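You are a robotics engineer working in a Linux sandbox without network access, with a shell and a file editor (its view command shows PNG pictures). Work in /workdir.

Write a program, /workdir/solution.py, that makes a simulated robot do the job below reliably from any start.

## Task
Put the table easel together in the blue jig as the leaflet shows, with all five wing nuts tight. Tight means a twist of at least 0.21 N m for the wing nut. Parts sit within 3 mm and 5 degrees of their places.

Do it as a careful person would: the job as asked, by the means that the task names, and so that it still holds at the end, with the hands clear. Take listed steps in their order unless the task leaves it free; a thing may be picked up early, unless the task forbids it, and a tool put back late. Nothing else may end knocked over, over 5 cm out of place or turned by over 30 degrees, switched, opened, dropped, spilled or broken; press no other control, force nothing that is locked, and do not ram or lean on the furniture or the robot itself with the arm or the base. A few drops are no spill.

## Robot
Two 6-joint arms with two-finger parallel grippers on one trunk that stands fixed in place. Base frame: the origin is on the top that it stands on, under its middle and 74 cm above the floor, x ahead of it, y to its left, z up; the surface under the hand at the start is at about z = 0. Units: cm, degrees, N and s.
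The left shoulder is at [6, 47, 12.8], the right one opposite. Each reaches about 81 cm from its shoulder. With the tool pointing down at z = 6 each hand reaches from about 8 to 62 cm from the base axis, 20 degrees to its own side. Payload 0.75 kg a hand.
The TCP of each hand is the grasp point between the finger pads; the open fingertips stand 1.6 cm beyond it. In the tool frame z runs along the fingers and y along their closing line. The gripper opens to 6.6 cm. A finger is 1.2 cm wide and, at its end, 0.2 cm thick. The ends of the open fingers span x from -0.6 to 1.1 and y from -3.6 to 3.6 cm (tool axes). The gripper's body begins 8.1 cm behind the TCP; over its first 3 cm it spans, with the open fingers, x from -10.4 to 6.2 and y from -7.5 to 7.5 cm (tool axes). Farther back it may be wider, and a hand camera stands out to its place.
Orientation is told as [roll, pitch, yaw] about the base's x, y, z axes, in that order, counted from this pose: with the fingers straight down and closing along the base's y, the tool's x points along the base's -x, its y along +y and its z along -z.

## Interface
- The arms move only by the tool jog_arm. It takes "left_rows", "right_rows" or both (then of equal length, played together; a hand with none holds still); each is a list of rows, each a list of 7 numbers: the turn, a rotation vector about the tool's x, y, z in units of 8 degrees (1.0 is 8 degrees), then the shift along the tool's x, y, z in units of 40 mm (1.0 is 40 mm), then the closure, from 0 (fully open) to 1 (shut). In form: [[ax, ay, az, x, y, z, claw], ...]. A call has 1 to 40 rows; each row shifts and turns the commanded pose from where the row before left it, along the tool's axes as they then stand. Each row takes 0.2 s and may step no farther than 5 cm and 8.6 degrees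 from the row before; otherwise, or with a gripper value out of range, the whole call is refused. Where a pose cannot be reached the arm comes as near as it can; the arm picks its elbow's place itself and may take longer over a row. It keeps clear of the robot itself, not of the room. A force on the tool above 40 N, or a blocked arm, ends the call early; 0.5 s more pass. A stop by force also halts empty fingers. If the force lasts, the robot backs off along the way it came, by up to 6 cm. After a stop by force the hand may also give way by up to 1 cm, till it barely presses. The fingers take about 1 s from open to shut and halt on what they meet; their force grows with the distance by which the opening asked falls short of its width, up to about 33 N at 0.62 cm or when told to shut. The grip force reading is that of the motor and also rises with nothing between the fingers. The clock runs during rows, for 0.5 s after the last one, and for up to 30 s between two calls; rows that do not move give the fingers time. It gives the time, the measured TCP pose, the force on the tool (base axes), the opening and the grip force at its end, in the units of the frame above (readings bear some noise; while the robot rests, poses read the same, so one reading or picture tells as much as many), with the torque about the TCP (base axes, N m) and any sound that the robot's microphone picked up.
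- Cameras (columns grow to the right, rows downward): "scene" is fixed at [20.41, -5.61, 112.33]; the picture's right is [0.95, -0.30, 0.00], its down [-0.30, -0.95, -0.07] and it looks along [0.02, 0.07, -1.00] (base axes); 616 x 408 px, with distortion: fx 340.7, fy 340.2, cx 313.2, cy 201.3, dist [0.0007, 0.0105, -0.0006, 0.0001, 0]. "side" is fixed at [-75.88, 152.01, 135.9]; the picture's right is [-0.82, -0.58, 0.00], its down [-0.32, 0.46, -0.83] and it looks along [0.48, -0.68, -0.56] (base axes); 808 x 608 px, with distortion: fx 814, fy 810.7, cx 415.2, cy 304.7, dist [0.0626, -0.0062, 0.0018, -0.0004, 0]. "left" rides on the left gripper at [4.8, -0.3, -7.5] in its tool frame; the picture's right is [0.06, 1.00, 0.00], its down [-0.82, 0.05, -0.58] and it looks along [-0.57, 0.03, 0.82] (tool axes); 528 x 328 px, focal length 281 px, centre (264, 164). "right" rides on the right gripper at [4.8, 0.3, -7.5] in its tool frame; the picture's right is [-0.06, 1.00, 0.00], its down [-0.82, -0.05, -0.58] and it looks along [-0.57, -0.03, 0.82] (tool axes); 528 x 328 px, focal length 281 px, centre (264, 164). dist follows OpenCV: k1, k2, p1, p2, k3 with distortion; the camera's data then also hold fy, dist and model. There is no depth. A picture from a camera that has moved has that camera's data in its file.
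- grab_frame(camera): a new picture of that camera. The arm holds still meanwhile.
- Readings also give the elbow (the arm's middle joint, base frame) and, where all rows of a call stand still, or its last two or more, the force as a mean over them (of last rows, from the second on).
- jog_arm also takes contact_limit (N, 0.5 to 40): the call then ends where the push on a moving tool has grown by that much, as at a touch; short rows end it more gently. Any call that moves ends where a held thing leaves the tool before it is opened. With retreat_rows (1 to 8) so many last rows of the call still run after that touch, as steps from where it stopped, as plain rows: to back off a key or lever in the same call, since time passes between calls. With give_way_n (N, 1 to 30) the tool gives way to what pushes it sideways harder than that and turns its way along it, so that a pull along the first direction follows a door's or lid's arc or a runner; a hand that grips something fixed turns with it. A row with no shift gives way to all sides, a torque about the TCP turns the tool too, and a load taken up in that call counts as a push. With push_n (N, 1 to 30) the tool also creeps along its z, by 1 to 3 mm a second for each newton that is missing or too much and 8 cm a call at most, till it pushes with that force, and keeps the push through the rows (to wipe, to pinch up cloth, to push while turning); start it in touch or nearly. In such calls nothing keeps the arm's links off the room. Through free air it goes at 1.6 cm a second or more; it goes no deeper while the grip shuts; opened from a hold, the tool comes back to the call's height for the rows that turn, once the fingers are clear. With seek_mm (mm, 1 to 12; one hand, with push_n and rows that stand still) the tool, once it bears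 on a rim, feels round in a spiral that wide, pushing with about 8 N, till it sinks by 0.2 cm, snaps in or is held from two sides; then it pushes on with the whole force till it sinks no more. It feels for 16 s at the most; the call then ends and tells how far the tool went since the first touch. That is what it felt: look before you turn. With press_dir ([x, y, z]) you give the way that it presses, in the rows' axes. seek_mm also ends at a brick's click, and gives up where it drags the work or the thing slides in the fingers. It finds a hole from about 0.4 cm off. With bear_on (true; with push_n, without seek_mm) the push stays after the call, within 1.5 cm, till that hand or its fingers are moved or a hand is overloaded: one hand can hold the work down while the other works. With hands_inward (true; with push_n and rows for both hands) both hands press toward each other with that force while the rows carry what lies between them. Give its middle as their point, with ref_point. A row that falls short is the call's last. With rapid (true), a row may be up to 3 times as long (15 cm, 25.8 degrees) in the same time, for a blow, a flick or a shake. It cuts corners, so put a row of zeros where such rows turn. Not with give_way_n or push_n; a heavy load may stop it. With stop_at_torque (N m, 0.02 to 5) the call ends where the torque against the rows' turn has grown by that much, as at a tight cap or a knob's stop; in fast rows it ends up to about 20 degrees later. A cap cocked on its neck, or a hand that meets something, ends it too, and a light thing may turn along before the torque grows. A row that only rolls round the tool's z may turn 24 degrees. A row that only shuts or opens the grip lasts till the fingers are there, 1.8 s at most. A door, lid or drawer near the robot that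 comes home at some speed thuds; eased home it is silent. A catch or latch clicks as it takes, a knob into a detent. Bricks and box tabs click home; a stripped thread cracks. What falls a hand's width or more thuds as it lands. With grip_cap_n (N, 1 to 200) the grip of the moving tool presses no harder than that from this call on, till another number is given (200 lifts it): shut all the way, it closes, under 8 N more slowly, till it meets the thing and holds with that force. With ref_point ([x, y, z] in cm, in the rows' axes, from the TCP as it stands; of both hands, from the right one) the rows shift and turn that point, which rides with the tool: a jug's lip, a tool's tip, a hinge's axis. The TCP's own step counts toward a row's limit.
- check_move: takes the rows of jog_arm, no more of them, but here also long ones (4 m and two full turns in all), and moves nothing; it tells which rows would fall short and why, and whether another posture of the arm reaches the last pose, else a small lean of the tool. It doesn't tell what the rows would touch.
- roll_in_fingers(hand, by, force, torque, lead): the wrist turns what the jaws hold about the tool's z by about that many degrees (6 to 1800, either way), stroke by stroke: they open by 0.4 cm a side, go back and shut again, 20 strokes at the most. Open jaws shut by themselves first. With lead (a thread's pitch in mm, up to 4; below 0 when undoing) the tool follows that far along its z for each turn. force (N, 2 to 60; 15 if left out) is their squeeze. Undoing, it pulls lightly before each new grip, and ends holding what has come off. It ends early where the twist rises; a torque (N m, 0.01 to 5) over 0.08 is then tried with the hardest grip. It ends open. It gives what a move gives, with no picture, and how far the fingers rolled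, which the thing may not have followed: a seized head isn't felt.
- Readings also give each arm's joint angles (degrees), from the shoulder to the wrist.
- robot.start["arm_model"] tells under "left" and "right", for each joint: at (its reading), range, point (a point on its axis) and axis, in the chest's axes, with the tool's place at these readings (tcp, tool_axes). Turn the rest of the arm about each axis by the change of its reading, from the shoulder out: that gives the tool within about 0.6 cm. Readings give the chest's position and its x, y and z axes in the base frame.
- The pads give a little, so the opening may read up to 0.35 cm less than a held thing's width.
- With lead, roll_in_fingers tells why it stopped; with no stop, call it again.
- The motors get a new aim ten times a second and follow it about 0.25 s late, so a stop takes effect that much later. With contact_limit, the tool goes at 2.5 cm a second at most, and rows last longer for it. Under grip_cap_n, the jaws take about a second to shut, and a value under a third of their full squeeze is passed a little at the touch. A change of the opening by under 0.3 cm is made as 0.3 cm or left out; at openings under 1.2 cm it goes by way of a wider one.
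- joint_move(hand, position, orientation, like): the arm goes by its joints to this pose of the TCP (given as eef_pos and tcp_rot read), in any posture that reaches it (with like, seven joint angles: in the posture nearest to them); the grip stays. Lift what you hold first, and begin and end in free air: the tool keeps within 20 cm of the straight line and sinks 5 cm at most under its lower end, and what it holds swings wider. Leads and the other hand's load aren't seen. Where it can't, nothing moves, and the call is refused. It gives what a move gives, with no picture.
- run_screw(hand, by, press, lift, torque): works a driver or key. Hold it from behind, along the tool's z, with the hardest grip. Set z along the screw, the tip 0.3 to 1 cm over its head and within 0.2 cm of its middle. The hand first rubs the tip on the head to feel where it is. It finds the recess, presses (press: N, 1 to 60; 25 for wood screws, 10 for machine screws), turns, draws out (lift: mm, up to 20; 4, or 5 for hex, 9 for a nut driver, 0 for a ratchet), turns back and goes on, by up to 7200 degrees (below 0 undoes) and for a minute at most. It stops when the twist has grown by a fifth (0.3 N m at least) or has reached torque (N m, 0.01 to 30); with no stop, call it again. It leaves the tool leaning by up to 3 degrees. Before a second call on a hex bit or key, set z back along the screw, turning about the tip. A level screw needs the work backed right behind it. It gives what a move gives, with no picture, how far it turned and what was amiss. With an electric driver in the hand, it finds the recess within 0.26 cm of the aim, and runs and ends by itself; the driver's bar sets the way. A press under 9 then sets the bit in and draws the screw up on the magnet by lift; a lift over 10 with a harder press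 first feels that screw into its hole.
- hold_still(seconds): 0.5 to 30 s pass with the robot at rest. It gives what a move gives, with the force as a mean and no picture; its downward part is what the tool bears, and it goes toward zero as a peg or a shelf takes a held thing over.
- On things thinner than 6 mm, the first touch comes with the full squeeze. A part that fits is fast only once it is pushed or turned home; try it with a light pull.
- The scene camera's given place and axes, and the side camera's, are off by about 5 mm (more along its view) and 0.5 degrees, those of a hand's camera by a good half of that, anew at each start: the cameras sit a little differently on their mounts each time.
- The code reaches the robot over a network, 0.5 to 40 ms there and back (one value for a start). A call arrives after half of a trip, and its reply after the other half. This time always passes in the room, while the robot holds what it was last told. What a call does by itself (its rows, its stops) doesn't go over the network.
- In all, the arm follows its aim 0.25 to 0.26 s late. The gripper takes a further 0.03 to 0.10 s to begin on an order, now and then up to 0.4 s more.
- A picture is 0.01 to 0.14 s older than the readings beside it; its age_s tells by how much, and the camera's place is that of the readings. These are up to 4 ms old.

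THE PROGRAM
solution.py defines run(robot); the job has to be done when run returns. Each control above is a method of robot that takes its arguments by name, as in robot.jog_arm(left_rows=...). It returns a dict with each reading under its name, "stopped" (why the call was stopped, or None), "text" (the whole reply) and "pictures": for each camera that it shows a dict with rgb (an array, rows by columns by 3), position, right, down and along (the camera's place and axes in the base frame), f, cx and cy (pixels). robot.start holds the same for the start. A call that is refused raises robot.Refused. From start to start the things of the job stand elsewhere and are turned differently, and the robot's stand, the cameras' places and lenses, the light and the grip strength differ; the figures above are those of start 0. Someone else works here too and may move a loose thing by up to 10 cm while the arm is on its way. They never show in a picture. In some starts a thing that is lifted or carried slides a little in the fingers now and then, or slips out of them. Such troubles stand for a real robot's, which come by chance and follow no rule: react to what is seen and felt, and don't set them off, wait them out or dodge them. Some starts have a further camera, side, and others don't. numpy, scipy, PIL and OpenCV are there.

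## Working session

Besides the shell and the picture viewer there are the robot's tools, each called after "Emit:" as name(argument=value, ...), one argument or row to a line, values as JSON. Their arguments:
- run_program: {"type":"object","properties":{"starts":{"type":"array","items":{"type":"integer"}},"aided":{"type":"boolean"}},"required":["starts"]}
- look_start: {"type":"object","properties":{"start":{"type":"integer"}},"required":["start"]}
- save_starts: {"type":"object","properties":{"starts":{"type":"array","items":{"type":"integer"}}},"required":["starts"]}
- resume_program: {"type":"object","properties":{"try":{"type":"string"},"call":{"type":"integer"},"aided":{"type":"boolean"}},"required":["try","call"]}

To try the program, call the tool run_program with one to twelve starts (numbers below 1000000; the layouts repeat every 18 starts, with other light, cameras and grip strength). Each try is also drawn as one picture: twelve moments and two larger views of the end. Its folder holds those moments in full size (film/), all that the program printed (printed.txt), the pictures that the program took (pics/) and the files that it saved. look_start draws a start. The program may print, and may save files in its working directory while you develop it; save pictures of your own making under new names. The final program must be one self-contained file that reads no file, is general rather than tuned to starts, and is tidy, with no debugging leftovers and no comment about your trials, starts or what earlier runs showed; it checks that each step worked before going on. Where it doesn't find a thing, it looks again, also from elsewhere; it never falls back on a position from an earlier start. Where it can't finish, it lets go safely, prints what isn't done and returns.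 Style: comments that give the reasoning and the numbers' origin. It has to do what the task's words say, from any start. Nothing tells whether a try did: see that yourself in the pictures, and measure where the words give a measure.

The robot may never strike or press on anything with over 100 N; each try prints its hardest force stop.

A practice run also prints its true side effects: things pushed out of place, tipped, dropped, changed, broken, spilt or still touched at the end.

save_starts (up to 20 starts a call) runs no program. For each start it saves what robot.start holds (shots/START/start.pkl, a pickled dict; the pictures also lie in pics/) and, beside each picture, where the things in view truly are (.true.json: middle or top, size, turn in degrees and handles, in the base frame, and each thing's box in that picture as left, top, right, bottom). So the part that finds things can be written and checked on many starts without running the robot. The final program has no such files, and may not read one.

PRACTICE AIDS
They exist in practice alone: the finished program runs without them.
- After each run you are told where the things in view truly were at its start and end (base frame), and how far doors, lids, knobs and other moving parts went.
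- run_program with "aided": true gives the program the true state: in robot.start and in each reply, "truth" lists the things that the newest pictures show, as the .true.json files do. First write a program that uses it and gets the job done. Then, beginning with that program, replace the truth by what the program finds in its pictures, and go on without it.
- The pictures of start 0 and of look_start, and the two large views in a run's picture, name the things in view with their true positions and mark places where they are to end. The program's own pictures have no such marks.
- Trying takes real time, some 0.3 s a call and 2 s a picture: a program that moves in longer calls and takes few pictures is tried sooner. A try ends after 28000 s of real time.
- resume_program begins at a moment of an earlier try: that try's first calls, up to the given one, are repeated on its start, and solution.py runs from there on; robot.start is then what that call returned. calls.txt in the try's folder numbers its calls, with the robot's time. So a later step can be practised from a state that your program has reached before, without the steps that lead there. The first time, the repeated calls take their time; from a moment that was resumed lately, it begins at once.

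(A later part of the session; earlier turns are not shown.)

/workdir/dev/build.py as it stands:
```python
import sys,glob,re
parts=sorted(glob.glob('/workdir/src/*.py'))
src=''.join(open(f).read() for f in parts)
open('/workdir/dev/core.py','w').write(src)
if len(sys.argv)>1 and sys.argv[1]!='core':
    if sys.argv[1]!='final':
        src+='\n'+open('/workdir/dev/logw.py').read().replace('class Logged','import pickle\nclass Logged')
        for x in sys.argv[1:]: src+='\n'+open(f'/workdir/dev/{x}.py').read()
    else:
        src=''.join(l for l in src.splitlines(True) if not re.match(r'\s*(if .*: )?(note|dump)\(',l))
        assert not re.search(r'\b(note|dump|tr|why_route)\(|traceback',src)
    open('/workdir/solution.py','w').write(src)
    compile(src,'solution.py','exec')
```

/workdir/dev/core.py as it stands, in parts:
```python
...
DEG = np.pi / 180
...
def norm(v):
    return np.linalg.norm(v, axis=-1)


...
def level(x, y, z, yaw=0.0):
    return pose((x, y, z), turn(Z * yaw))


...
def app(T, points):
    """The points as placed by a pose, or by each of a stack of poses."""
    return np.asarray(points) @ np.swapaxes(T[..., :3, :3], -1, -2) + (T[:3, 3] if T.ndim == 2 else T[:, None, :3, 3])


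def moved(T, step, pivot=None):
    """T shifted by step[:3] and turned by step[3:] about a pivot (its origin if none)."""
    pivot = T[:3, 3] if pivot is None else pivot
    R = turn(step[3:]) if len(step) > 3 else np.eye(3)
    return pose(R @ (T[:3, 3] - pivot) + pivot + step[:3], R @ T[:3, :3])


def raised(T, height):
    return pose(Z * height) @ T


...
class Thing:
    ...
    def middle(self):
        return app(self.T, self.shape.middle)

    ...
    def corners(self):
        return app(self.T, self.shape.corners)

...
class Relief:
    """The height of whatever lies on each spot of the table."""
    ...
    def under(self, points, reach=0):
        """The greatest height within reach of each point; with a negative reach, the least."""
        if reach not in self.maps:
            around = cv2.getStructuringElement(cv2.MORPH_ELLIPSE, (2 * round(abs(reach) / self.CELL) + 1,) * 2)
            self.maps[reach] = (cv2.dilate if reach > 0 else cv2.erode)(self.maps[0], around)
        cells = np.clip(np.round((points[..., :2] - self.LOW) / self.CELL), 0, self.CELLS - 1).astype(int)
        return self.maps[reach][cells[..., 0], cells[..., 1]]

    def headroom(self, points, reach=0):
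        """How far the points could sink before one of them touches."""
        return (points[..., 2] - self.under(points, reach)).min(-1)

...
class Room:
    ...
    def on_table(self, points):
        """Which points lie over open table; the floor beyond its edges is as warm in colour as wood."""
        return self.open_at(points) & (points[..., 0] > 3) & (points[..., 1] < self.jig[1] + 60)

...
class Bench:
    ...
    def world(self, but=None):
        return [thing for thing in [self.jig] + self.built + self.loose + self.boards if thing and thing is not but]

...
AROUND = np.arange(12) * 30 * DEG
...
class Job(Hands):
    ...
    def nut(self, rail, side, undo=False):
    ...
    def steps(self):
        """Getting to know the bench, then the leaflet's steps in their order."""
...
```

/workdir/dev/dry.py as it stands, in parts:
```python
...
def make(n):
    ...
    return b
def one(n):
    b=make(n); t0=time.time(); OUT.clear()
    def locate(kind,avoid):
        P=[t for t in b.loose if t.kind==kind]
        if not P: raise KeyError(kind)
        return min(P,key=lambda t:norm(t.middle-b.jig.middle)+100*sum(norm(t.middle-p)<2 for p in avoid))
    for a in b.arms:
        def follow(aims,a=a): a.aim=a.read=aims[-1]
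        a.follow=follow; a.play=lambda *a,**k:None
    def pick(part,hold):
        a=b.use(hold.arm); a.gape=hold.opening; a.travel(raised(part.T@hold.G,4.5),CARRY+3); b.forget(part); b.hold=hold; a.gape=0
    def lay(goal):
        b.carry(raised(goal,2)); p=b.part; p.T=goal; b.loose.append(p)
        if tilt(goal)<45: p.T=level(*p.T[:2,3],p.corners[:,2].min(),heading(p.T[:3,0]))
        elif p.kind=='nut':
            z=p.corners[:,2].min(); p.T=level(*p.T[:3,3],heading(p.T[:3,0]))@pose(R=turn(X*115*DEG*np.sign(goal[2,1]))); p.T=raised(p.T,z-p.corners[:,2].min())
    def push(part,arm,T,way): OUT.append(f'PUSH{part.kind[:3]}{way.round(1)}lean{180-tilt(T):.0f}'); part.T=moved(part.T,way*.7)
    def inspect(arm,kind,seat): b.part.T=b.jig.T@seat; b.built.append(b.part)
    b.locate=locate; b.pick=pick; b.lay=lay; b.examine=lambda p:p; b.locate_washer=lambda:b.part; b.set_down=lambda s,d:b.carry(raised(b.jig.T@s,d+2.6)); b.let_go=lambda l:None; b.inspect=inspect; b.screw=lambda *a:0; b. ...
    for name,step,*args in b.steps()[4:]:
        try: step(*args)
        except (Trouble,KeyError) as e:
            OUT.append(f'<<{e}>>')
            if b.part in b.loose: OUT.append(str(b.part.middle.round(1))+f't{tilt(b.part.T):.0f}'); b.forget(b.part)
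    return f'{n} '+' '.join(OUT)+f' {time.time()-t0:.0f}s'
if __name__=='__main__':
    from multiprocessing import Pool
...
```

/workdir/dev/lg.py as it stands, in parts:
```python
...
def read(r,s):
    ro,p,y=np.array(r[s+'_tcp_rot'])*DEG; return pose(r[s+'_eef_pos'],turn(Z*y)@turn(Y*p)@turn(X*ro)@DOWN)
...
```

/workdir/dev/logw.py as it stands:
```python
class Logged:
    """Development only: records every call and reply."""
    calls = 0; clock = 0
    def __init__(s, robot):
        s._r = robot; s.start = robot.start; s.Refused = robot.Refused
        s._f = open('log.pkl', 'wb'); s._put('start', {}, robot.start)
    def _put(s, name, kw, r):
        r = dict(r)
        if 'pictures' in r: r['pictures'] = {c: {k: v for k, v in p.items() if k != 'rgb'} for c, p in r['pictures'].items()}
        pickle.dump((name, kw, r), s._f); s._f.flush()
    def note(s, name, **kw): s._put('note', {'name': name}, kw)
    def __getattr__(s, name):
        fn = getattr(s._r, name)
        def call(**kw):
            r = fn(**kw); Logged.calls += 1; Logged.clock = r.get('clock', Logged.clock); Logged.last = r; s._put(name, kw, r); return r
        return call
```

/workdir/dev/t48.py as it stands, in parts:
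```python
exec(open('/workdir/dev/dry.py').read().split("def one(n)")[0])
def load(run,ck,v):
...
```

```bash
cd /workdir/dev; sed -i 's/    calls = 0; clock = 0/    calls = 0; clock = 0; last = {}/' logw.py; time python dry.py 2>&1 | cut -c1-800 | sed 's/led:r0.[0-9]\/[0-9]* hea:r0.[0-9]\/[0-9]* //; s/leg:l0.[0-9]\/[0-9]* //g; s/mas:l0.[0-9]\/[0-9]* //; s/pro:l0.[0-9]\/[0-9]* //; s/nut:r0.[0-9]\/[0-9]*/./g; s/(r2.[0-9] w3.2 [0-9]*>5[0-9] r[0-9]*@[-0-9,]*)/R/g'
```

```text
0 (l1.0 w2.0 0>0 r0@30,-2) leg:r0.0/0 was:r0.1/0 R . (r3.2 w3.2 30>54 r39@38,-32) . PUSHrai[ 2.3 -0.  -0. ]lean0 (r2.7 w2.7 15>15 r115@30,-30) R . (r2.4 w3.2 0>0 r64@36,-42) (r0.1 w3.2 0>0 r115@36,-38) R . (r2.5 w3.2 0>0 r74@36,-42) (r0.1 w3.2 0>0 r115@36,-38) R nut:r6.1/13 9s
1 (l0.8 w2.0 0>0 r0@30,-2) leg:r0.0/0 was:r0.1/0 R . (r3.2 w3.2 30>53 r32@38,-32) . (r2.7 w2.7 15>15 r115@26,-26) R . (r0.3 w3.2 0>0 r115@34,-42) (r0.2 w3.2 0>0 r115@34,-38) R . (r2.6 w3.2 0>0 r88@34,-42) (r0.2 w3.2 0>0 r115@34,-38) R nut:r6.1/13 8s
2 (l1.1 w2.0 15>15 r0@36,-7) leg:r0.0/0 was:r0.3/0 (r0.3 w3.2 0>0 r115@40,-32) R . (r3.7 w3.2 46>37 r32@30,-32) . (r0.2 w3.2 0>0 r115@34,-42) R . R . (r3.6 w3.2 15>15 r0@38,-46) nut:r2.0/10 6s
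3 (l1.1 w2.0 15>15 r0@36,-7) leg:r0.0/0 was:r0.0/0 R . R . R . (r0.1 w3.2 0>0 r115@36,-46) (r0.1 w3.2 0>0 r115@38,-42) R . (r0.3 w3.2 0>0 r115@40,-40) R nut:r2.0/10 7s
4 (l0.9 w2.0 0>0 r0@36,-2) leg:r0.0/0 !3q[] wall[[63. 26.  9.]] head2.6 was:r0.8/8 (r2.4 w3.2 0>0 r75@28,-26) R . R . R nut:r1.7/10 (r3.4 w3.2 25>51 r39@38,-40) . (r0.2 w3.2 0>0 r139@38,-42) (r0.1 w3.2 0>0 r115@36,-40) R (r2.5 w1.4 0>0 r0@14,-2) nut:l0.4/4 8s
5 (l0.9 w2.0 0>0 r0@30,-2) leg:r0.0/0 was:r0.1/0 R . (r4.2 w2.7 15>15 r115@26,-26) R . R . (r0.3 w3.2 0>0 r115@32,-42) (r0.2 w3.2 0>0 r115@34,-36) R . (r0.3 w3.2 0>0 r115@38,-34) R nut:r6.1/13 7s
6 (l0.9 w2.0 0>0 r0@30,-2) leg:r0.0/0 was:r0.1/0 (r0.5 w3.2 15>15 r123@38,-28) R . R . (r0.3 w3.2 0>0 r122@30,-30) R . R . R (r2.9 w1.4 0>0 r0@8,-8) nut:l0.0/0 6s
7 (r1.3 w3.4 12>0 r90@36,-7) (r0.5 w0.5 50>40 r0@36,-7) (l1.1 w2.0 0>0 r0@16,-7) leg:r0.0/0 was:r0.0/0 (r0.3 w3.2 0>0 r115@30,-30) R . R . R . R . R nut:r2.0/10 5s
8 (l0.9 w2.0 0>0 r0@30,-2) leg:r0.0/0 was:r0.1/0 (r0.2 w3.2 0>0 r115@32,-34) R . (r2.8 w3.2 15>15 r75@26,-26) R . (r3.1 w3.2 25>51 r39@38,-32) . R . (r0.3 w3.2 0>0 r118@34,-42) (r0.2 w3.2 0>0 r115@34,-38) R nut:r6.1/13 8s
9 (l1.1 w2.0 15>15 r0@26,-7) leg:r0.0/0 (l1.1 w1.8 0>0 r0@32,23) !3q[] wall[[59. 23.  9.]] head7.7 was:r0.0/0 R . (r0.3 w3.2 0>0 r115@32,-34) (r3.1 w3.2 25>51 r39@28,-32) . R . (r0.3 w3.2 0>0 r115@34,-38) R . (r0.3 w3.2 0>0 r115@34,-38) R . 7s
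10 (l1.1 w2.0 15>15 r0@26,-7) leg:r0.0/0 was:r0.0/0 (r0.3 w3.2 0>0 r115@30,-32) R . (r4.3 w0.2 15>15 r0@30,-32) . R . R . R . 5s
11 (l0.8 w2.0 0>0 r0@30,-2) leg:r0.0/0 was:r0.1/0 (r0.1 w3.2 0>0 r115@36,-30) R . R . R . (r3.5 w3.2 22>22 r0@8,-12) . R (r2.9 w1.4 0>0 r0@8,-8) nut:l0.0/0 6s
12 (l1.0 w2.0 0>0 r0@30,-2) leg:r0.0/0 was:r0.1/0 (r3.8 w3.2 25>51 r39@38,-30) . R . R . (r4.3 w3.2 46>37 r32@26,-28) . R (r2.9 w1.4 0>0 r0@8,-8) nut:l0.0/0 5s
13 (l1.0 w2.0 0>0 r0@36,-2) leg:r0.0/0 was:r0.5/8 (r0.2 w3.2 0>0 r119@30,-30) R . R . R nut:r1.7/10 R . R (r2.7 w1.4 0>0 r0@14,-2) nut:l0.4/4 5s
14 (l1.1 w2.0 15>15 r0@26,-7) leg:r0.0/0 was:r0.0/0 (r0.4 w3.2 0>0 r0@30,-32) . (r0.8 w3.2 15>15 r115@8,-26) (r0.7 w3.2 0>0 r115@30,-32) R . (r7.5 w2.8 22>22 r115@34,-38) R . (r0.4 w3.2 0>0 r115@34,-38) R . (r3.7 w3.2 25>54 r39@34,-36) . 12s
15 (l1.0 w2.0 0>0 r0@36,-2) leg:r0.0/0 was:r0.5/8 R . (r2.4 w3.2 0>0 r62@28,-26) R . R nut:r1.7/10 (r0.2 w3.2 0>0 r120@34,-40) R . (r2.3 w3.2 0>0 r81@40,-40) R (r2.5 w1.4 0>0 r0@14,-2) nut:l0.4/4 7s
16 (l1.0 w2.0 0>0 r0@16,-7) leg:r0.0/0 was:r0.0/0 (r1.0 w3.2 0>0 r0@32,-32) . (r3.0 w3.2 30>53 r32@44,-36) . (r2.7 w2.7 15>15 r115@32,-34) R . R . (r0.1 w3.2 0>0 r115@38,-46) (r0.1 w3.2 0>0 r115@38,-42) R nut:r2.0/10 8s
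17 (l0.9 w2.0 0>0 r0@36,-2) leg:r0.0/0 was:r0.5/8 R . . R nut:r1.7/10 . (r1.3 w3.2 0>0 r115@36,-40) R (r2.5 w1.4 0>0 r0@14,-2) nut:l0.4/4 5s
real	1m2.835s
user	2m1.610s
sys	0m0.995s
```

```bash
cd /workdir/runs; for d in 035_start* ; do echo "$d $(grep -h 'plan nut\|tight\|TROUBLE' $d/notes.txt | sed -E 's/.*plan nut arm=(.).*cost=([0-9.]+).*then=([0-9]+).*/\1\2\/\3/; s/.*tight k=([0-9]+) M=([0-9.]+).*/T\1,\2/; s/.*TROUBLE.*why=(.{0,28}).*/<\1>/' | tr '\n' ' ' | cut -c1-420)"; done
```

```text
035_start198 r0.00/0 <practice: break off> T6,0.59 r0.00/0 T11,0.51 <no hand can take the nut as > r0.41/4 T12,0.44 r0.63/4 T12,0.57 <the left arm was stopped: ou> <no hand can take the nut as > <no hand can take the nut as > <no hand can take the nut as > <no hand can take the nut as > <no hand can take the nut as > <no hand can take the nut as > 
035_start199 r0.00/0 T11,0.42 r0.00/0 T11,0.48 r0.38/4 T12,0.44 T0,0.42 r0.41/4 T12,0.45 l0.00/0 T12,0.50 
035_start200 <the leg is not in its seat> <the fingers did not close on> r0.00/0 T11,0.43 r0.00/0 T11,0.52 r0.04/0 T12,0.41 r0.00/0 <the fork has slipped off the> T0,0.70 r1.92/10 T12,0.44 
035_start202 r0.00/0 T11,0.49 r0.00/0 T12,0.67 r1.52/7 T12,0.45 r0.85/4 T12,0.42 l0.31/4 T12,0.48 
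035_start204 <the prop is not in its seat> r0.00/0 T11,0.44 r0.00/0 T12,0.68 r0.38/4 <the nut does not sit in the > r0.38/4 T12,0.41 r0.44/4 T12,0.55 l0.01/0 T12,0.52 
035_start205 <the ledge is no longer where> <the ledge is no longer where> r0.00/0 T11,0.41 r0.00/0 T12,0.69 r0.04/0 T12,0.44 T0,0.52 r0.00/0 T11,0.47 r2.19/10 T12,0.44 
035_start206 r0.00/0 T11,0.52 r0.00/0 T11,0.46 r0.26/4 T12,0.51 r0.30/4 <the fork has slipped off the> T0,0.45 r5.97/13 T12,0.49 
035_start207 <the ledge does not go into i> <the leg is no longer where i> r0.00/0 <practice: break off> T10,0.43 r0.00/0 T12,0.51 r0.00/0 T11,0.44 r0.00/0 T11,0.41 r0.00/0 T11,0.46 
035_start210 r0.00/0 T11,0.52 r0.00/0 T11,0.45 r0.34/4 T12,0.56 r0.45/4 T12,0.48 l0.00/0 T12,0.63 
035_start213 r0.00/0 T11,0.48 r0.08/0 T12,0.46 r2.17/10 T12,0.55 r1.56/7 T12,0.49 l0.25/4 T12,0.54 
035_start214 <the prop is not in its seat> r0.00/0 T11,0.47 r0.00/0 T13,0.73 r2.65/0 T12,0.54 r0.00/0 T11,0.46 r1.95/10 T12,0.55 
035_start215 <the right arm was stopped: s> r0.00/0 T11,0.44 r0.00/0 T12,0.77 r1.42/7 T12,0.43 r0.77/4 T12,0.44 l0.43/4 T12,0.47 
```

```bash
cd /workdir/dev; cat > t51.py <<'E'
exec(open('/workdir/dev/dry.py').read().split("if __name__")[0].replace("def one(n):\n    b=make(n);","def one(n,b):\n    ").replace("for name,step,*args in b.steps()[4:]:","for name,step,*args in [('n',b.fetch,'nut',[b.jig.T@level(9,0,7.3,y) for y in AROUND])]:").replace("     t0=","    t0="))
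def case(k):
    rs=np.random.RandomState(k); n=[0,5,14,0,10,16,14,12,1,9][k%10]; b=make(n)
    off=np.r_[rs.uniform(-.9,.9,2),0]
    for t in b.world(): t.T=moved(t.T,off)
    b.room.jig=b.jig.T[:2,3]
    nuts=[t for t in b.loose if t.kind=='nut']; nut=min(nuts,key=lambda t:norm(t.middle[:2]-(6,-47)))
    b.loose=[Thing('lump',level(*t.middle[:2],t.corners[:,2].min())) for t in nuts if t is not nut]+[nut]
    for _ in range(100):
        T=moved(nut.T,np.r_[rs.uniform(-.4,.4,2),0,0,0,rs.uniform(-20,20)*DEG],nut.middle)
        if len(sys.argv)>3:
            T=moved(nut.T,np.r_[rs.uniform(6,50)-nut.middle[0],rs.uniform(-54,-18)-nut.middle[1],0,0,0,rs.uniform(-180,180)*DEG],nut.middle)
            r=Relief(b.world(nut)); c=app(T,nut.shape.corners); h=r.under(c)
            if h.max()-h.min()>.1 or h.max()>1.2 or norm(c[:,:2]-(6,-47)).min()<10.5 or not b.room.on_table(c).all(): continue
            T=raised(T,-r.headroom(c))
        if Relief(b.boards).headroom(app(T,nut.shape.corners))>-.15: break
    nut.T=T; p=nut.middle.round(1)
    return f'{k} {p} r{norm(p[:2]-(6,-47)):.1f} '+one(n,b)
from multiprocessing import Pool
for s in Pool(2).imap(case,range(int(sys.argv[1]),int(sys.argv[2]))): print(s,flush=True)
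E
time python t51.py 0 80 > /tmp/mc.txt 2>&1; tail -3 /tmp/mc.txt | cut -c1-200; grep -c . /tmp/mc.txt; grep "<<\|PUSH\|(r[7-9]\|(r1[0-9]" /tmp/mc.txt | sed 's/(r2.[0-9] w3.2 [0-9]*>5[0-9] r[0-9]*@[-0-9,]*)/R/g' | cut -c1-170
```

```text
77 [ 14.7 -33.5   0.5] r16.1 12 (r2.7 w2.7 15>15 r115@26,-28) (r2.3 w3.2 30>53 r32@30,-28) nut:r0.3/4 1s
78 [ 15.8 -34.9   0.5] r15.6 1 (r3.0 w2.7 15>15 r115@26,-26) (r2.3 w3.2 30>53 r32@30,-26) nut:r0.2/0 1s
79 [ 16.2 -36.1   1.7] r14.9 9 (r2.6 w3.2 30>53 r32@30,-32) nut:r0.0/0 0s
80
0 [ 17.7 -37.9   0.5] r14.8 0 PUSHrai[ 2.3 -0.  -0. ]lean0 (r2.7 w2.7 15>15 r115@28,-28) R nut:r0.3/4 3s
2 [ 18.4 -47.8   1.7] r12.4 14 (r7.5 w2.7 22>22 r115@34,-38) R nut:r0.0/0 2s
10 [ 18.1 -39.    0.5] r14.5 0 PUSHrai[ 2.3 -0.  -0. ]lean0 (r2.7 w2.7 15>15 r115@30,-30) R nut:r0.1/0 3s
11 [ 12.8 -37.    0.5] r12.1 5 PUSHnut[-4.3  2.5  0. ]lean28 (r4.2 w2.7 15>15 r115@10,-20) (r3.2 w3.2 25>51 r39@8,-16) nut:r0.0/0 5s
12 [ 17.7 -46.4   1.7] r11.7 14 PUSHnut[0. 5. 0.]lean14 PUSHnut[0. 5. 0.]lean14 (r4.7 w1.8 15>15 r115@30,-32) R nut:r0.0/0 10s
16 [ 18.  -47.2   1.7] r12.0 14 (r8.7 w2.7 22>22 r115@34,-38) R nut:r0.0/0 2s
21 [ 12.8 -37.1   0.5] r12.0 5 PUSHnut[-4.3  2.5  0. ]lean28 (r8.7 w3.1 22>22 r115@10,-20) R nut:r0.1/0 6s
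22 [ 17.9 -46.6   1.7] r11.9 14 (r8.7 w2.6 12>12 r115@34,-38) R nut:r0.0/0 2s
26 [ 18.4 -46.6   1.7] r12.4 14 (r7.5 w3.1 22>22 r115@34,-38) R nut:r0.0/0 2s
33 [ 17.  -38.6   0.5] r13.8 0 PUSHrai[ 2.3 -0.  -0. ]lean14 (r2.7 w2.7 15>15 r115@30,-30) R nut:r0.2/0 3s
40 [ 17.6 -39.3   0.5] r13.9 0 PUSHrai[ 2.3 -0.  -0. ]lean0 (r2.7 w2.7 15>15 r115@30,-30) R nut:r0.1/0 2s
41 [ 13.1 -37.5   0.5] r11.9 5 (r11.1 w3.0 22>22 r115@24,-26) R nut:r0.0/0 4s
42 [ 18.5 -46.    1.7] r12.5 14 (r7.5 w2.6 22>22 r115@32,-38) R nut:r0.0/0 2s
43 [ 16.5 -38.3   0.5] r13.6 0 PUSHrai[ 2.3 -0.  -0. ]lean14 (r3.7 w2.7 15>15 r115@28,-28) R nut:r0.2/0 3s
51 [ 13.6 -37.    0.5] r12.6 5 (r8.7 w3.0 22>22 r115@26,-26) R nut:r0.1/0 2s
60 [ 17.  -38.7   0.5] r13.8 0 PUSHrai[ 2.3 -0.  -0. ]lean0 (r2.7 w2.7 15>15 r115@30,-30) R nut:r0.1/0 2s
61 [ 14.3 -36.9   0.5] r13.1 5 (r7.5 w2.6 12>12 r115@26,-26) R nut:r0.3/4 2s
62 [ 17.9 -47.    1.7] r11.9 14 (r8.7 w2.9 22>22 r115@32,-38) R nut:r0.0/0 2s
65 [ 17.8 -41.7   0.5] r12.9 16 (r8.7 w2.7 22>22 r115@32,-36) R nut:r0.0/0 2s
66 [ 17.8 -47.4   1.7] r11.8 14 PUSHnut[0. 5. 0.]lean14 PUSHnut[0. 5. 0.]lean14 (r5.7 w1.8 15>15 r115@32,-34) R nut:r0.0/0 11s
71 [ 13.1 -36.7   0.5] r12.5 5 (r8.7 w2.6 22>22 r115@26,-26) R nut:r0.1/0 2s
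72 [ 17.8 -46.7   1.7] r11.8 14 PUSHnut[0. 5. 0.]lean28 PUSHnut[0. 5. 0.]lean28 (r5.0 w1.8 22>22 r115@30,-32) R nut:r0.0/0 10s
73 [ 17.8 -38.1   0.5] r14.8 0 PUSHrai[ 2.3 -0.  -0. ]lean0 (r2.7 w2.7 15>15 r115@30,-30) R nut:r0.3/4 3s
76 [ 18.  -46.6   1.7] r12.0 14 (r8.7 w2.6 22>22 r115@34,-38) R nut:r0.0/0 2s
real	1m18.337s
user	2m30.640s
sys	0m0.919s
```

```bash
cd /workdir/dev; time python t51.py 100 300 r > /tmp/mc.txt 2>&1; grep -c . /tmp/mc.txt; grep "<<\|PUSH\|(r[7-9]\|(r1[0-9]\|Error" /tmp/mc.txt | sed 's/(r2.[0-9] w3.2 [0-9]*>5[0-9] r[0-9]*@[-0-9,]*)/R/g' | cut -c1-200; cat fake.py | head -60
```

```text
200
105 [ 17.  -41.7   0.5] r12.2 16 PUSHnut[-1.3  4.8  0. ]lean28 (r3.7 w2.7 15>15 r115@32,-34) R nut:r0.0/0 5s
149 [ 43.9 -37.1   0.5] r39.2 9 PUSHrai[-2.3 -0.  -0. ]lean28 (r3.9 w2.7 15>15 r115@34,-32) (r3.0 w3.2 25>51 r39@30,-30) nut:r0.0/0 2s
257 [ 17.5 -52.1   0.5] r12.6 12 <<no hand can take the nut as it lies>> [ 17.5 -52.1   0.5]t115 4s
298 [ 17.5 -44.2   0.5] r11.8 1 PUSHrai[ 2.3 -0.  -0. ]lean0 PUSHnut[0. 5. 0.]lean28 (r3.7 w2.7 15>15 r115@32,-34) R nut:r0.3/4 5s
"""smoke test of the motion code with an ideal robot"""
exec(open('/workdir/dev/dry.py').read().split("def one(n)")[0])
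from scipy.spatial.transform import Rotation as Ro
def note(what,part=None,view=None,fit=None,**kw):
    if what in('TROUBLE','tight','route'): print('  ',what,kw)
def dump(*a): return ''
Logged.last={}
class Fake:
    class Refused(Exception): pass
    def __init__(s,b): s.b=b; s.T={a.side:a.read for a in b.arms}; s.op={a.side:6.6 for a in b.arms}; s.n=0; s.clock=0; s.calls=0
    def jog_arm(s,**kw):
        r=dict(stopped=None,text=''); M=0; s.calls+=1
        for side in s.T:
            for row in kw.get(side+'_rows',[]):
                v=np.array(row); assert norm(v[3:6])*4<=5 and (norm(v[:3])*8<=8.6 or (not v[[0,1,3,4,5]].any() and abs(v[2])*8<=24)) and 0<=v[6]<=1,row
                s.T[side]=s.T[side]@pose(v[3:6]*4,turn(v[:3]*8*DEG)); s.op[side]=OPEN*(1-v[6]); s.clock+=.2
                q=joints_of(side,s.T[side])
                if ((q<LOWEST)|(q>HIGHEST)).any(): print('range',q/DEG)
            if 'stop_at_torque' in kw: s.n+=.5
            y,p,ro=Ro.from_matrix(s.T[side][:3,:3]@DOWN.T).as_euler('ZYX',degrees=True)
            r.update({side+'_tcp_rot':[ro,p,y],side+'_eef_pos':s.T[side][:3,3],side+'_opening':max(s.op[side],s.w),side+'_force':[0,0,0],side+'_ft_torque':[0,0,.5*(s.n>12)]})
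        s.clock+=.5; return r
for n in map(int,sys.argv[1:]):
    b=make(n); F=Fake(b); F.w=0
    for a in b.arms: a.robot=F; a.see=lambda:None
    b.locate=lambda kind,avoid:min([t for t in b.loose if t.kind==kind],key=lambda t:norm(t.middle-b.jig.middle))
    b.refit=lambda v,p:True; b.feel_hold=lambda v:setattr(b.part,'T',b.hold.arm.T@inv(b.hold.G)); b.sight_jig=lambda *a,**k:np.eye(4); b.review=lambda *a:None; b.round_view=lambda p:()
    def examine(p):
        if tilt(p.T)>45: z=p.corners[:,2].min(); p.T=level(*p.T[:3,3],heading(p.T[:3,0]))@pose(R=turn(X*115*DEG*np.sign(p.T[2,1]))); p.T=raised(p.T,z-p.corners[:,2].min())
        return p
    b.examine=examine; b.measure=lambda arm,kind,seat,m=None:Thing(kind,b.jig.T@seat)
    pick=b.pick
    def pk(part,hold): F.w=hold.width-.1; F.n=0; pick(part,hold)
    b.pick=pk; old=b.stroke; c=[0]
    def stroke(*a,**k):
        c[0]+=1
        if c[0] in(4,64): raise Trouble('practice')
        return old(*a,**k)
    b.stroke=stroke; sd=b.set_down; d=[0]
    def set_down(*a):
        d[0]+=1; sd(*a)
        if d[0]==3: raise Trouble('practice 2')
    b.set_down=set_down
    for st in b.steps()[4:]: print(n,st[0],b.attempt(*st),round(F.clock),F.calls)
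    b.stand_clear()
real	1m50.731s
user	3m33.849s
sys	0m1.373s
```

```bash
cd /workdir; cat src/30_sight.py src/35_find.py
```

```text
# ------------------------------------------------------------------ measuring in pictures

def tones(rgb):
    """Log brightness and two log colour ratios: their steps at an edge change little with light or colour cast."""
    r, g, b = np.moveaxis(np.log(np.asarray(rgb, np.float32) + 12), -1, 0)
    return np.stack([(r + g + b) * 0.117, (r - b) * 0.7, (g - (r + b) / 2) * 1.4], -1)


def ramp(value, low, high):
    return np.clip((value - low) / (high - low), 0, 1)


TONES = tones(COLOURS)


class View:
    """A hand-camera picture, with the camera's pose T and the mask of what the fingers leave open."""

    def __init__(self, picture, opening):
        self.rgb, self.opening = picture["rgb"], opening
        self.f, self.centre = picture["f"], np.array([picture["cx"], picture["cy"]]) - 0.5
        self.size = np.array(self.rgb.shape[1::-1])
        self.smooth = cv2.GaussianBlur(self.rgb.astype(np.float32), (0, 0), 0.7)
        self.tones = tones(self.smooth)
        u, _, v = np.linalg.svd(np.stack([picture["right"], picture["down"], picture["along"]], 1))
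        self.T = self.read = pose(picture["position"], u @ v)
        self.open = np.ones(self.rgb.shape[:2], bool)
        self.cast = 0.0

    def place(self, tool, mount, margin=4):
        self.tool, self.T = tool, tool @ mount
        fingers = self.cover(Thing("fingers", tool, finger_shape(self.opening)))
        self.open = cv2.dilate(fingers, np.ones((2 * margin + 1,) * 2)) == 0

    def warmth(self):
        """How surely each pixel shows wood or brass: redder than the camera's grey (cast), or a glint."""
        return np.maximum(ramp(self.tones[..., 1] - self.cast, 0.05, 0.11), ramp(self.tones[..., 0], 1.86, 1.92))

    def pixel(self, points):
        own = app(inv(self.T), points)
        return own[..., :2] / np.maximum(own[..., 2:], 0.1) * self.f + self.centre

    def point(self, pixel, z):
        """Where a pixel's ray meets height z."""
        ray = self.T[:3, :3] @ np.r_[(pixel - self.centre) / self.f, 1]
        return self.T[:3, 3] + ray * (z - self.T[2, 3]) / ray[2]

    def shows(self, pixels):
        u, v = np.moveaxis(np.clip(pixels, 0, self.size - 1).astype(int), -1, 0)
        return ((pixels > 3) & (pixels < self.size - 4)).all(-1) & self.open[v, u]

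    def cover(self, thing, materials=None):
        """The thing's silhouette as a mask."""
        mask = np.zeros(self.open.shape, np.uint8)
        for solid in thing.shape.solids:
            if materials is None or solid.material in materials:
                outline = np.clip(self.pixel(app(thing.T, solid.corners)), -3000, 3000) * 8
                cv2.fillConvexPoly(mask, cv2.convexHull(outline.astype(np.int32)), 1, shift=3)
        return mask

    def look_up(self, layer, pixels):
        pixels = pixels.astype(np.float32)
        return cv2.remap(layer, pixels[..., 0], pixels[..., 1], cv2.INTER_LINEAR, borderMode=cv2.BORDER_REPLICATE)


class Outline:
    """The edge points of a thing that a view should show, and the step of tone expected across each."""

    def __init__(self, view, thing, world, every=1):
        self.view, self.thing = view, thing
        shape, eye = thing.shape, view.T[:3, 3]
        edges = shape.edges
        toward = app(inv(thing.T), eye) - edges[:, :3]
        first, second = (toward * edges[:, 6:9]).sum(1) > 0, (toward * edges[:, 9:12]).sum(1) > 0
        rim = first != second
        chosen = np.flatnonzero(np.where(edges[:, 12] > 0, rim, first | second))[::every]
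        chosen = chosen[view.shows(view.pixel(app(thing.T, edges[chosen, :3])))]

        # Cast a ray through each point: it tells what hides the point, or else what lies behind it.
        points = app(thing.T, edges[chosen, :3])
        rays = unit(points - eye)
        nearest, behind = np.full(len(chosen), np.inf), np.full(len(chosen), TABLE)
        for other in [thing] + [t for t in world if t is not thing]:
            own_eye, own_rays = app(inv(other.T), eye), rays @ other.T[:3, :3]
            to = other.shape.middle - own_eye
            if not (to @ to - (own_rays @ to) ** 2 < other.shape.radius ** 2).any():
                continue
            for k, solid in enumerate(other.shape.solids):
                to = solid.middle - own_eye
                near = to @ to - (own_rays @ to) ** 2 < solid.radius ** 2
                near = np.flatnonzero(near & (shape.owner[chosen] != k) if other is thing else near)
                if len(near):
                    depth = solid.depth_along(own_eye, own_rays[near])
                    behind[near[depth < nearest[near]]] = solid.material
                    nearest[near] = np.minimum(depth, nearest[near])

        edges, own, hole = edges[chosen], shape.material[chosen], shape.material[chosen] == HOLE
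        outward = np.where(hole[:, None], np.cross(edges[:, 3:6], Z), edges[:, 6:9] + edges[:, 9:12])
        at = view.pixel(points)
        along = view.pixel(app(thing.T, edges[:, :3] + 0.01 * edges[:, 3:6])) - at
        across = unit(along[:, ::-1] * (1, -1))
        out = view.pixel(app(thing.T, edges[:, :3] + 0.01 * outward)) - at
        across *= np.where((out * across).sum(1) < 0, -1, 1)[:, None]
        keep = (nearest > norm(points - eye) - 0.12) & (norm(along) > 0.02)
        step = np.where((rim[chosen] | hole)[:, None], TONES[behind] - TONES[own], 0)
        self.index, self.points, self.across = chosen[keep], edges[keep, :3], across[keep]
        self.step, self.plain = unit(step[keep]), norm(step[keep]) < 1e-3
        # Metal may glint or look dull, so it may be brighter or darker than its ground.
        self.mirror = ((own == STEEL) & (behind != WOOD))[keep]
        self.mark = abs(edges[keep, 3]) < 0.95      # ends, holes and studs tell long parts apart

    def measure(self, radius):
        """Search across each edge. Gives the misses in pixels, their weights, and their change per cm of shift."""
        view, across = self.view, self.across
        points = app(self.thing.T, self.points)
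        offsets = np.arange(-radius - 1.5, radius + 1.51, 0.5)
        line = view.pixel(points)[:, None] + across[:, None] * offsets[:, None]
        profile = sum(view.look_up(view.smooth, line + k * across[:, None, ::-1] * (1, -1)) for k in (-1, 0, 1)) / 3
        rise, slope = (values[:, 2:] - values[:, :-2] for values in (profile, tones(profile)))
        # Between two faces of one material either may be the brighter.
        strength = np.where(self.plain[:, None], abs(slope[..., 0]), (slope * self.step[:, None]).sum(2))
        strength[self.mirror] = norm(slope[self.mirror])
        before, middle, after, offsets = strength[:, :-2], strength[:, 1:-1], strength[:, 2:], offsets[2:-2]
        peaks = np.where((middle > before) & (middle >= after), middle * np.exp(-(offsets / radius) ** 2), 0)
        each, best = np.arange(len(points)), peaks.argmax(1)
        # Grain alone gives steps of about 0.008; clear edges give 0.04 and more.
        weight = ramp(middle[each, best], 0.008, 0.038) * (peaks[each, best] > 0) * np.where(self.plain, 0.5 * (radius <= 4), 1)
        # Logarithms draw a blurred edge toward its dark side, so its place is taken from the plain values.
        steep = (rise * rise[each, best + 1][:, None]).sum(2)
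        best = np.where(abs(offsets - offsets[best, None]) < 1.1, steep[:, 1:-1], -np.inf).argmax(1)
        a, b, c = (steep[each, best + k] for k in range(3))
        miss = offsets[best] + np.clip((c - a) / np.maximum(2 * b - a - c, 1e-9), -1, 1) / 4
        own = app(inv(view.T), points)
        gradient = np.c_[across, -(across * own[:, :2]).sum(1) / own[:, 2]] / own[:, 2:] * view.f
        return miss, weight, gradient @ view.T[:3, :3].T, points


class Fit:
    """Moves things as one rigid group until their edges lie on those in the pictures.

    pairs lists (view, thing); doubt gives the prior's deviations, three in cm
    and three in degrees, about the first thing's middle and along the given
    axes; radii are the search widths in pixels, round by round. Afterwards
    score is the share of the outline that was found in place, marks the same for
    its telling parts, count the number of its points, and information the
    inverse covariance of the group's pose."""

    def __init__(self, pairs, world, doubt, radii=(6, 4, 3, 2, 2), axes=np.eye(3), every=1):
        things = list({id(thing): thing for _, thing in pairs}.values())
        frame = np.kron(np.eye(2), axes)
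        prior = frame @ np.diag(1 / (np.array(doubt) * [1, 1, 1, DEG, DEG, DEG]) ** 2) @ frame.T
        gone, first = np.zeros(6), 0
        self.score, self.marks, self.count, self.information = 0.0, 0.0, 0, prior
        for k, radius in enumerate(radii):
            if k % 2 == 0:
                self.outlines = [Outline(view, thing, world, every) for view, thing in pairs]
                self.outlines = [outline for outline in self.outlines if len(outline.points)]
            if not self.outlines:
                return
            miss, weight, gradient, points = map(np.concatenate, zip(*(o.measure(radius) for o in self.outlines)))
            clear = ~np.concatenate([o.plain for o in self.outlines])
            first = first or clear.sum()
            pivot = things[0].middle
            J = np.hstack([gradient, np.cross(points - pivot, gradient)])
            step = np.zeros(6)
            for _ in range(5):
                # Neighbouring points share their errors, so each counts for a third.
                robust = weight / (1 + ((miss - J @ step) * 4 / radius) ** 2) / 3
                self.information = prior + (J.T * robust) @ J
                step = np.linalg.solve(self.information, (J.T * robust) @ miss - prior @ gone)
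            gone += step
            for thing in things:
                thing.T = moved(thing.T, step, pivot)
        marks = clear & np.concatenate([o.mark for o in self.outlines])
        found = (weight > 0.25) & (abs(miss - J @ step) < 1)
        # A thing must not gain by sinking into another and hiding what does not fit.
        self.count = max(1, clear.sum(), 0.75 * first)
        self.score, self.marks = found[clear].sum() / self.count, found[marks].sum() / max(1, marks.sum())


# ------------------------------------------------------------------ finding things

class Plan:
    """A top view of part of the table: a grid whose rows go along x and whose columns go along y."""

    def __init__(self, low, high, cell, room=None):
        self.low, self.high, self.cell = low, high, cell
        self.grid = np.stack(np.meshgrid(*(np.arange(a, b, cell, float) for a, b in zip(low, high)), indexing="ij"), -1)
        self.table = room.on_table(self.at(0)) if room else True

    def covers(self, point):
        return bool((point[:2] > self.low).all() and (point[:2] < self.high).all())

    def at(self, z):
        return np.dstack([self.grid, np.broadcast_to(z, self.grid.shape[:2])])

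    def gather(self, view, layer, z):
        """A picture's layer laid out at height z (a number or a map); NaN where the picture does not show it."""
        pixels = view.pixel(self.at(z))
        values = view.look_up(layer, pixels)
        values[~(view.shows(pixels) & self.table)] = np.nan
        return values

    def blend(self, views, layers, z):
        """The mean of the views' layers at height z; NaN where none shows it."""
        maps = np.array([self.gather(view, layer, z) for view, layer in zip(views, layers)])
        count = np.isfinite(maps).sum(0)
        return np.where(count > 0, np.nansum(maps, 0) / np.maximum(count, 1), np.nan)

    def oblongs(self, evidence, length, width, rim, yaws, count):
        """The best places (score, x, y, yaw) for an oblong that has evidence (0 to 1) inside and none in its rim."""
        signed = np.nan_to_num(2 * evidence - 1).astype(np.float32)
        reach = int((np.hypot(length, width) / 2 + 1.5 * rim) / self.cell)
        dx, dy = np.mgrid[-reach:reach + 1, -reach:reach + 1] * self.cell
        scores = []
        for yaw in yaws:
            along, across = abs(dx * np.cos(yaw) + dy * np.sin(yaw)), abs(dy * np.cos(yaw) - dx * np.sin(yaw))
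            out = np.maximum(along - length / 2, across - width / 2)
            inner, outer = (out < 0) & (out > -rim), (out > 0) & (out < rim)
            kernel = (inner / inner.sum() - outer / outer.sum()) / 2
            scores.append(cv2.filter2D(signed, -1, kernel.astype(np.float32), borderType=cv2.BORDER_CONSTANT))
        best, which = np.max(scores, 0), np.argmax(scores, 0)
        places = []
        for _ in range(count):
            cell = np.unravel_index(best.argmax(), best.shape)
            yaw = yaws[which[cell]]
            places.append((best[cell], *self.grid[cell], yaw))
            along, across = np.moveaxis(abs((self.grid - self.grid[cell]) @ turn(Z * yaw)[:2, :2]), -1, 0)
            best[(along < length / 2) & (across < width * 0.75)] = -1
        return places


def find_jig(view):
    """The jig, as the blue plate with the wooden riser, in a view that may still be some degrees off."""
    plan = Plan((0, -35), (62, 28), 0.4)
    blue = plan.gather(view, ramp(-view.tones[..., 1], -0.03, 0.08), PLATE)
    (_, x, y, yaw), = plan.oblongs(blue, 30, 27, 2.5, np.arange(-44, 45, 2) * DEG, 1)
    return Thing("jig", level(x, y, 0, yaw))


def unexplained(view, world):
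    """The view's warmth, blanked (NaN) where known wood or brass accounts for it."""
    known = np.max([view.cover(thing, (WOOD, BRASS)) for thing in world], 0)
    return np.where(cv2.dilate(known, np.ones((5, 5))) > 0, np.nan, view.warmth()).astype(np.float32)


def find_board(kind, plan, views, world):
    """A grey board, as an oblong that is less green than the table; None if there is none."""
    greys = [ramp(np.percentile(view.tones[view.open, 2], 85) - view.tones[..., 2], 0.05, 0.1) for view in views]
    size = np.ptp(SHAPES[kind].corners, axis=0)
    evidence = np.where(Relief(world).under(plan.grid) > 0, np.nan, plan.blend(views, greys, BOARD))
    (share, x, y, yaw), = plan.oblongs(evidence, *size[:2], 2, np.arange(-44, 45, 2) * DEG, 1)
    board = Thing(kind, level(x, y, 0, yaw))
    fit = Fit([(view, board) for view in views], world, (1, 1, 0.05, 0.1, 0.1, 3), (12, 8, 6, 4, 3, 2))
    note("board", board, None, fit, share=share, p=board.middle, yaw=heading(board.T[:3, 0]) / DEG)
    return board if fit.score > 0.2 else None


# The stretch along x over which a long part shows wood or brass.
WARM_SPAN = {"ledge": (-11, 11), "head rail": (-8, 8), "leg": (-23, 2.1), "mast": (-19.4, 6.4), "prop": (-22.2, 1)}


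def ground_along(place, length, relief):
    """Points along an oblong's axis, counted from its middle, and the heights of what lies under them."""
    along = np.linspace(-1, 1, 21) * length / 2
    return along, relief.under(app(place, np.outer(along, X)), 0.6)


def find_oblongs(kinds, plan, views, world):
    """Warm oblongs as long as parts of these kinds, best first: (share of the evidence, level pose of the middle)."""
    layers, relief = [unexplained(view, world) for view in views], Relief(world)
    places = []
    # Parts lie on the table or a board; one that has been dropped may lie across the jig.
    for z in (2, 4.5, 7):
        evidence = plan.blend(views, layers, z)
        for length, tall in {(round(np.ptp(WARM_SPAN[kind])), kind == "ledge") for kind in kinds}:
            for share, x, y, yaw in plan.oblongs(evidence, length, 2.3, 1, np.arange(0, 180, 2) * DEG, 3):
                place = level(x, y, z, yaw)
                if z < ground_along(place, length, relief)[1].max() + 2.6 + tall:
                    places.append((share, place))
    return sorted(places, key=lambda place: -place[0])


def long_guesses(kind, place, relief):
    """The ways in which a long part may lie on an oblong: either way round, or a rail on its side; level or aslant."""
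    low, high = WARM_SPAN[kind]
    along, ground = ground_along(place, high - low, relief)
    # It comes to rest at the slope that lets its middle sink lowest; two slopes are tried where they differ little.
    slopes = np.arange(-20, 21) * DEG
    middles = (ground - np.outer(slopes, along)).max(1)
    resting = slopes[middles < middles.min() + 0.1]
    for slope in {resting[abs(resting).argmin()], resting[abs(resting).argmax()]}:
        base = raised(place, (ground - slope * along).max() - place[2, 3]) @ pose(R=turn(Y * -slope))
        for swing, roll in ((0, 0), (0, 90), (180, 90)) if low == -high else ((0, 0), (180, 0)):
            R = turn(Z * swing * DEG) @ turn(X * roll * DEG)
            body = SHAPES[kind].solids[0]
            middle = R @ ((low + high) / 2, 0, body.middle[2])
            yield Thing(kind, base @ pose((-middle[0], -middle[1], -(body.corners @ R.T)[:, 2].min()), R))


def rate_long(part, views, world, slack=1):
    """Fit a rail or slat, and rate from 0 to 1 how well both its sides and its telling marks were found.

    What it rests on fixes its height and tilt better than pictures do; slack widens the doubt about these."""
    fit = Fit([(view, part) for view in views], world, (1, 0.7, 0.06 * slack, 0.5 * slack, 0.25 * slack, 3),
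              (16, 12, 8, 6, 4, 3, 2, 2), turn(Z * heading(part.T[:3, 0])))
    return (fit.score + min(fit.marks, 1.5 * fit.score)) / 2


def find_hole(view, slat):
    """How far along a leg or the mast the hole at its foot lies from where it is thought to be.

    What shows through the hole would mislead single edge points, so its whole rim has to be darker inside."""
    rim, shifts = np.array(disc(0, 0, 1, 36)), np.arange(-0.8, 0.8, 0.02)
    middles = (LEG_HOLE if slat.kind == "leg" else MAST_HOLE, 0, SLAT) + shifts[:, None, None] * X
    inner, outer = (view.look_up(view.tones[..., 0], view.pixel(app(slat.T, middles + rim * r))) for r in (BORE - 0.02, BORE + 0.04))
    darker = np.tanh((outer - inner) / 0.04).mean(1)
    return shifts[darker.argmax()] * (darker.max() > 0.5)


def find_lumps(plan, views, world):
    """Small warm patches that no known thing explains, plainest first: wing nuts, for all one can tell from afar."""
    floor = Relief(world).under(plan.grid)
    evidence = plan.blend(views, [unexplained(view, world) for view in views], floor + 0.5)
    smooth = cv2.GaussianBlur(np.nan_to_num(evidence).astype(np.float32), (0, 0), 0.7 / plan.cell)
    surround = cv2.GaussianBlur(smooth, (0, 0), 2 / plan.cell)
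    # A nut by itself stands out by 0.45 to 0.6, and warms its surroundings by less than 0.27.
    peak = np.where(surround < 0.27, smooth - surround, 0)
    lumps = []
    while peak.max() > 0.22:
        cell = np.unravel_index(peak.argmax(), peak.shape)
        lumps.append(Thing("lump", level(*plan.grid[cell], floor[cell])))
        peak[norm(plan.grid - plan.grid[cell]) < 2.3] = 0
    return lumps


def nut_turns(tilts, spins, step):
    """Turns of a wing nut: its axis at these tilts, toward every step round; and these spins about that axis."""
    return np.array([turn(Z * yaw) @ turn(X * tilt * DEG) @ turn(Z * spin * DEG) for tilt in tilts for spin in spins
                     for yaw in np.linspace(0, 2 * np.pi, 1 + round(360 / step * np.sin(tilt * DEG)), endpoint=False)])


# On level ground a nut stands upright, or lies on its wings and rim with its axis at 115 degrees.
RESTING_TURNS = np.vstack([nut_turns([0], range(0, 180, 10), 10), nut_turns([115], [0], 10)])
ALL_TURNS = nut_turns(range(15, 181, 15), range(0, 180, 15), 15)


class Window:
    """A view's warmth round a point, resampled square to the line of sight: +1 for warm, -1 for not, 0 for unknown."""
    CELL, HALF, PLAY = 0.08, 24, 18

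    def __init__(self, view, point, world):
        ray = unit(point - view.T[:3, 3])
        across = unit(np.cross(view.T[:3, 1], ray))
        self.axes = np.array([across, np.cross(ray, across)])
        span = np.arange(-self.HALF - self.PLAY, self.HALF + self.PLAY + 1) * self.CELL
        pixels = view.pixel(point + np.dstack(np.meshgrid(span, span)) @ self.axes)
        self.signed = np.nan_to_num(2 * view.look_up(unexplained(view, world), pixels) - 1) * view.shows(pixels)

    def match(self, shape, R):
        """The area (cm2) by which the shape's silhouette is more warm than not at its best shift, and that shift."""
        mask = np.zeros((2 * self.HALF + 1,) * 2, np.float32)
        for solid in shape.solids:
            outline = ((solid.corners - shape.middle) @ (self.axes @ R).T / self.CELL + self.HALF) * 8
            cv2.fillConvexPoly(mask, cv2.convexHull(outline.astype(np.int32)), 1, shift=3)
        _, best, _, at = cv2.minMaxLoc(cv2.matchTemplate(self.signed, mask, cv2.TM_CCORR))
        return best * self.CELL ** 2, (np.array(at) - self.PLAY) * self.CELL


def same_turn(A, B):
    """Whether two turns of a nut differ by under 25 degrees, its two wings being alike."""
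    M = A.T @ B
    return abs(M[0, 0] + M[1, 1]) + M[2, 2] > 1 + 2 * np.cos(25 * DEG)


def find_nut(point, views, world):
    """The wing nut near a point, or None: the turns whose silhouettes match best in close views, refined on the edges."""
    shape = SHAPES["nut"]
    windows = [Window(view, point, world) for view in views]
    axes = np.vstack([window.axes for window in windows])
    rated = []
    for turns, slack in ((RESTING_TURNS, 0.5), (ALL_TURNS, 10)):
        tried = []
        for R in sorted(turns, key=lambda R: -sum(window.match(shape, R)[0] for window in windows))[:50]:
            if len(tried) == 3 or any(same_turn(R, other) for other in tried):
                continue
            tried.append(R)
            shifts = np.concatenate([window.match(shape, R)[1] for window in windows])
            shift = np.linalg.solve(axes.T @ axes + 0.003 * np.eye(3), axes.T @ shifts)
            nut = Thing("nut", pose(point + shift - R @ shape.middle, R))
            # The views disagree by a millimetre or two; each is moved to agree with the rest.
            agreeing = [copy(view) for view in views]
            for view, window, rest in zip(agreeing, windows, (axes @ shift - shifts).reshape(-1, 2)):
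                view.T = moved(view.T, rest @ window.axes)
            fit = Fit([(view, nut) for view in agreeing], world, (0.2, 0.2, 0.2, slack, slack, 10), (6, 4, 3, 3, 2, 2))
            area = np.mean([window.match(shape, nut.T[:3, :3])[0] for window in windows])
            # It must rest on something that does not merely overhang it; edges beneath it are known to about 4 mm.
            relief = Relief([thing for thing in world if thing.corners[:, 2].min() < nut.middle[2]])
            lift = np.clip(0, -relief.headroom(nut.corners, -0.4), -relief.headroom(nut.corners, 0.4))
            nut.T = raised(nut.T, lift)
            # A silhouette covers 2 to 4 cm2. Of two poses that fit alike, the resting one is the likelier.
            rated.append((fit.score + area / 2 + 0.08 * (slack < 1), fit.score, norm(axes @ shift - shifts), nut))
    rating, score, disagreement, nut = max(rated, key=lambda entry: entry[0])
    note("nut?", nut, views[0], rating=rating, score=score, rest=disagreement, p=nut.middle, tilt=tilt(nut.T), roll=np.arcsin(nut.T[2, 0]) / DEG, tr=tr("wing nut", nut.middle))
    return nut if rating > 1 and score > 0.3 and disagreement < 0.6 else None


def find_rings(view, point, reach, count):
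    """The pixels where the view best shows a washer's two rims, within reach of a point at the same height."""
    plan = Plan(point[:2] - reach - 1, point[:2] + reach + 1, 0.08)
    slope_x, slope_y = np.nan_to_num(np.gradient(plan.gather(view, view.tones, point[2]), axis=(0, 1)))
    # An edge's direction as a complex number of twice its angle, so that either side may be the brighter.
    # Its size is near 1 for any step well above the grain.
    slope = slope_x + 1j * slope_y
    edges = (slope ** 2).sum(2) / ((abs(slope) ** 2).sum(2) + 0.008 ** 2)
    dx, dy = np.mgrid[-14:15, -14:15] * plan.cell
    rims = []
    for radius in (WASHER_RADIUS, 0.3):
        ring = np.exp(-((np.hypot(dx, dy) - radius) / 0.1) ** 2)
        ring = ring * np.exp(2j * np.arctan2(dy, dx)) / ring.sum()
        rims.append(sum(cv2.filter2D(part(edges), -1, part(ring)) for part in (np.real, np.imag)))
    score, pixels = rims[0] + np.minimum(*rims), []
    for _ in range(count):
        cell = np.unravel_index(score.argmax(), score.shape)
        pixels.append(view.pixel(np.r_[plan.grid[cell], point[2]]))
        score[norm(plan.grid - plan.grid[cell]) < 1.5] = -1
    return pixels


def find_washer(view, point, reach, world):
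    """The washer within reach of a point, lying on whatever is under it: (how well it fits, the thing)."""
    relief, rated = Relief(world), []
    for pixel in find_rings(view, point + Z * WASHER, reach, 4):
        place = point
        for _ in range(3):
            place = view.point(pixel, relief.under(place, 0.6) + WASHER) - Z * WASHER
        washer = Thing("washer", pose(place))
        fit = Fit([(view, washer)], world, (0.15, 0.15, 0.05, 1, 1, 0.1), (5, 4, 3, 2, 2))
        # The round body of a wing nut may fit too, but it is brass.
        brass = np.median(view.look_up(view.tones[..., 1], view.pixel(app(washer.T, [disc(0, WASHER, 0.6)])))) > view.cast + 0.12
        rated.append((fit.score * (fit.count > 20 and not brass), washer))
    return max(rated, key=lambda entry: entry[0])
```

```bash
cd /workdir; cat src/0*.py 2>/dev/null; ls src; python dev/build.py final; head -20 solution.py; wc solution.py; python -m pyflakes solution.py 2>&1 | head; awk 'length>130' solution.py | wc -l; awk 'length>140' solution.py | cut -c1-60
```

```text
10_space.py
20_shapes.py
30_sight.py
35_find.py
40_arm.py
50_look.py
60_handle.py
70_job.py
from copy import copy
from dataclasses import dataclass, replace
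from itertools import cycle, product

import cv2
import numpy as np
from scipy.optimize import least_squares
from scipy.spatial import ConvexHull

# ------------------------------------------------------------------ poses
# A pose is a 4 x 4 matrix; lengths are in cm, angles in radians.

X, Y, Z = np.eye(3)
DEG = np.pi / 180


def turn(v):
    """The rotation matrix of a rotation vector."""
    return cv2.Rodrigues(np.asarray(v, float))[0]

  2176  16093 119024 solution.py
python3.13: No module named pyflakes
17
            return norm(thing.middle - self.jig.middle) + 15
        cost[drops[0] | bumps[0] | (relief.under(points, 4) 
                                 self.clearings(part, relief
```

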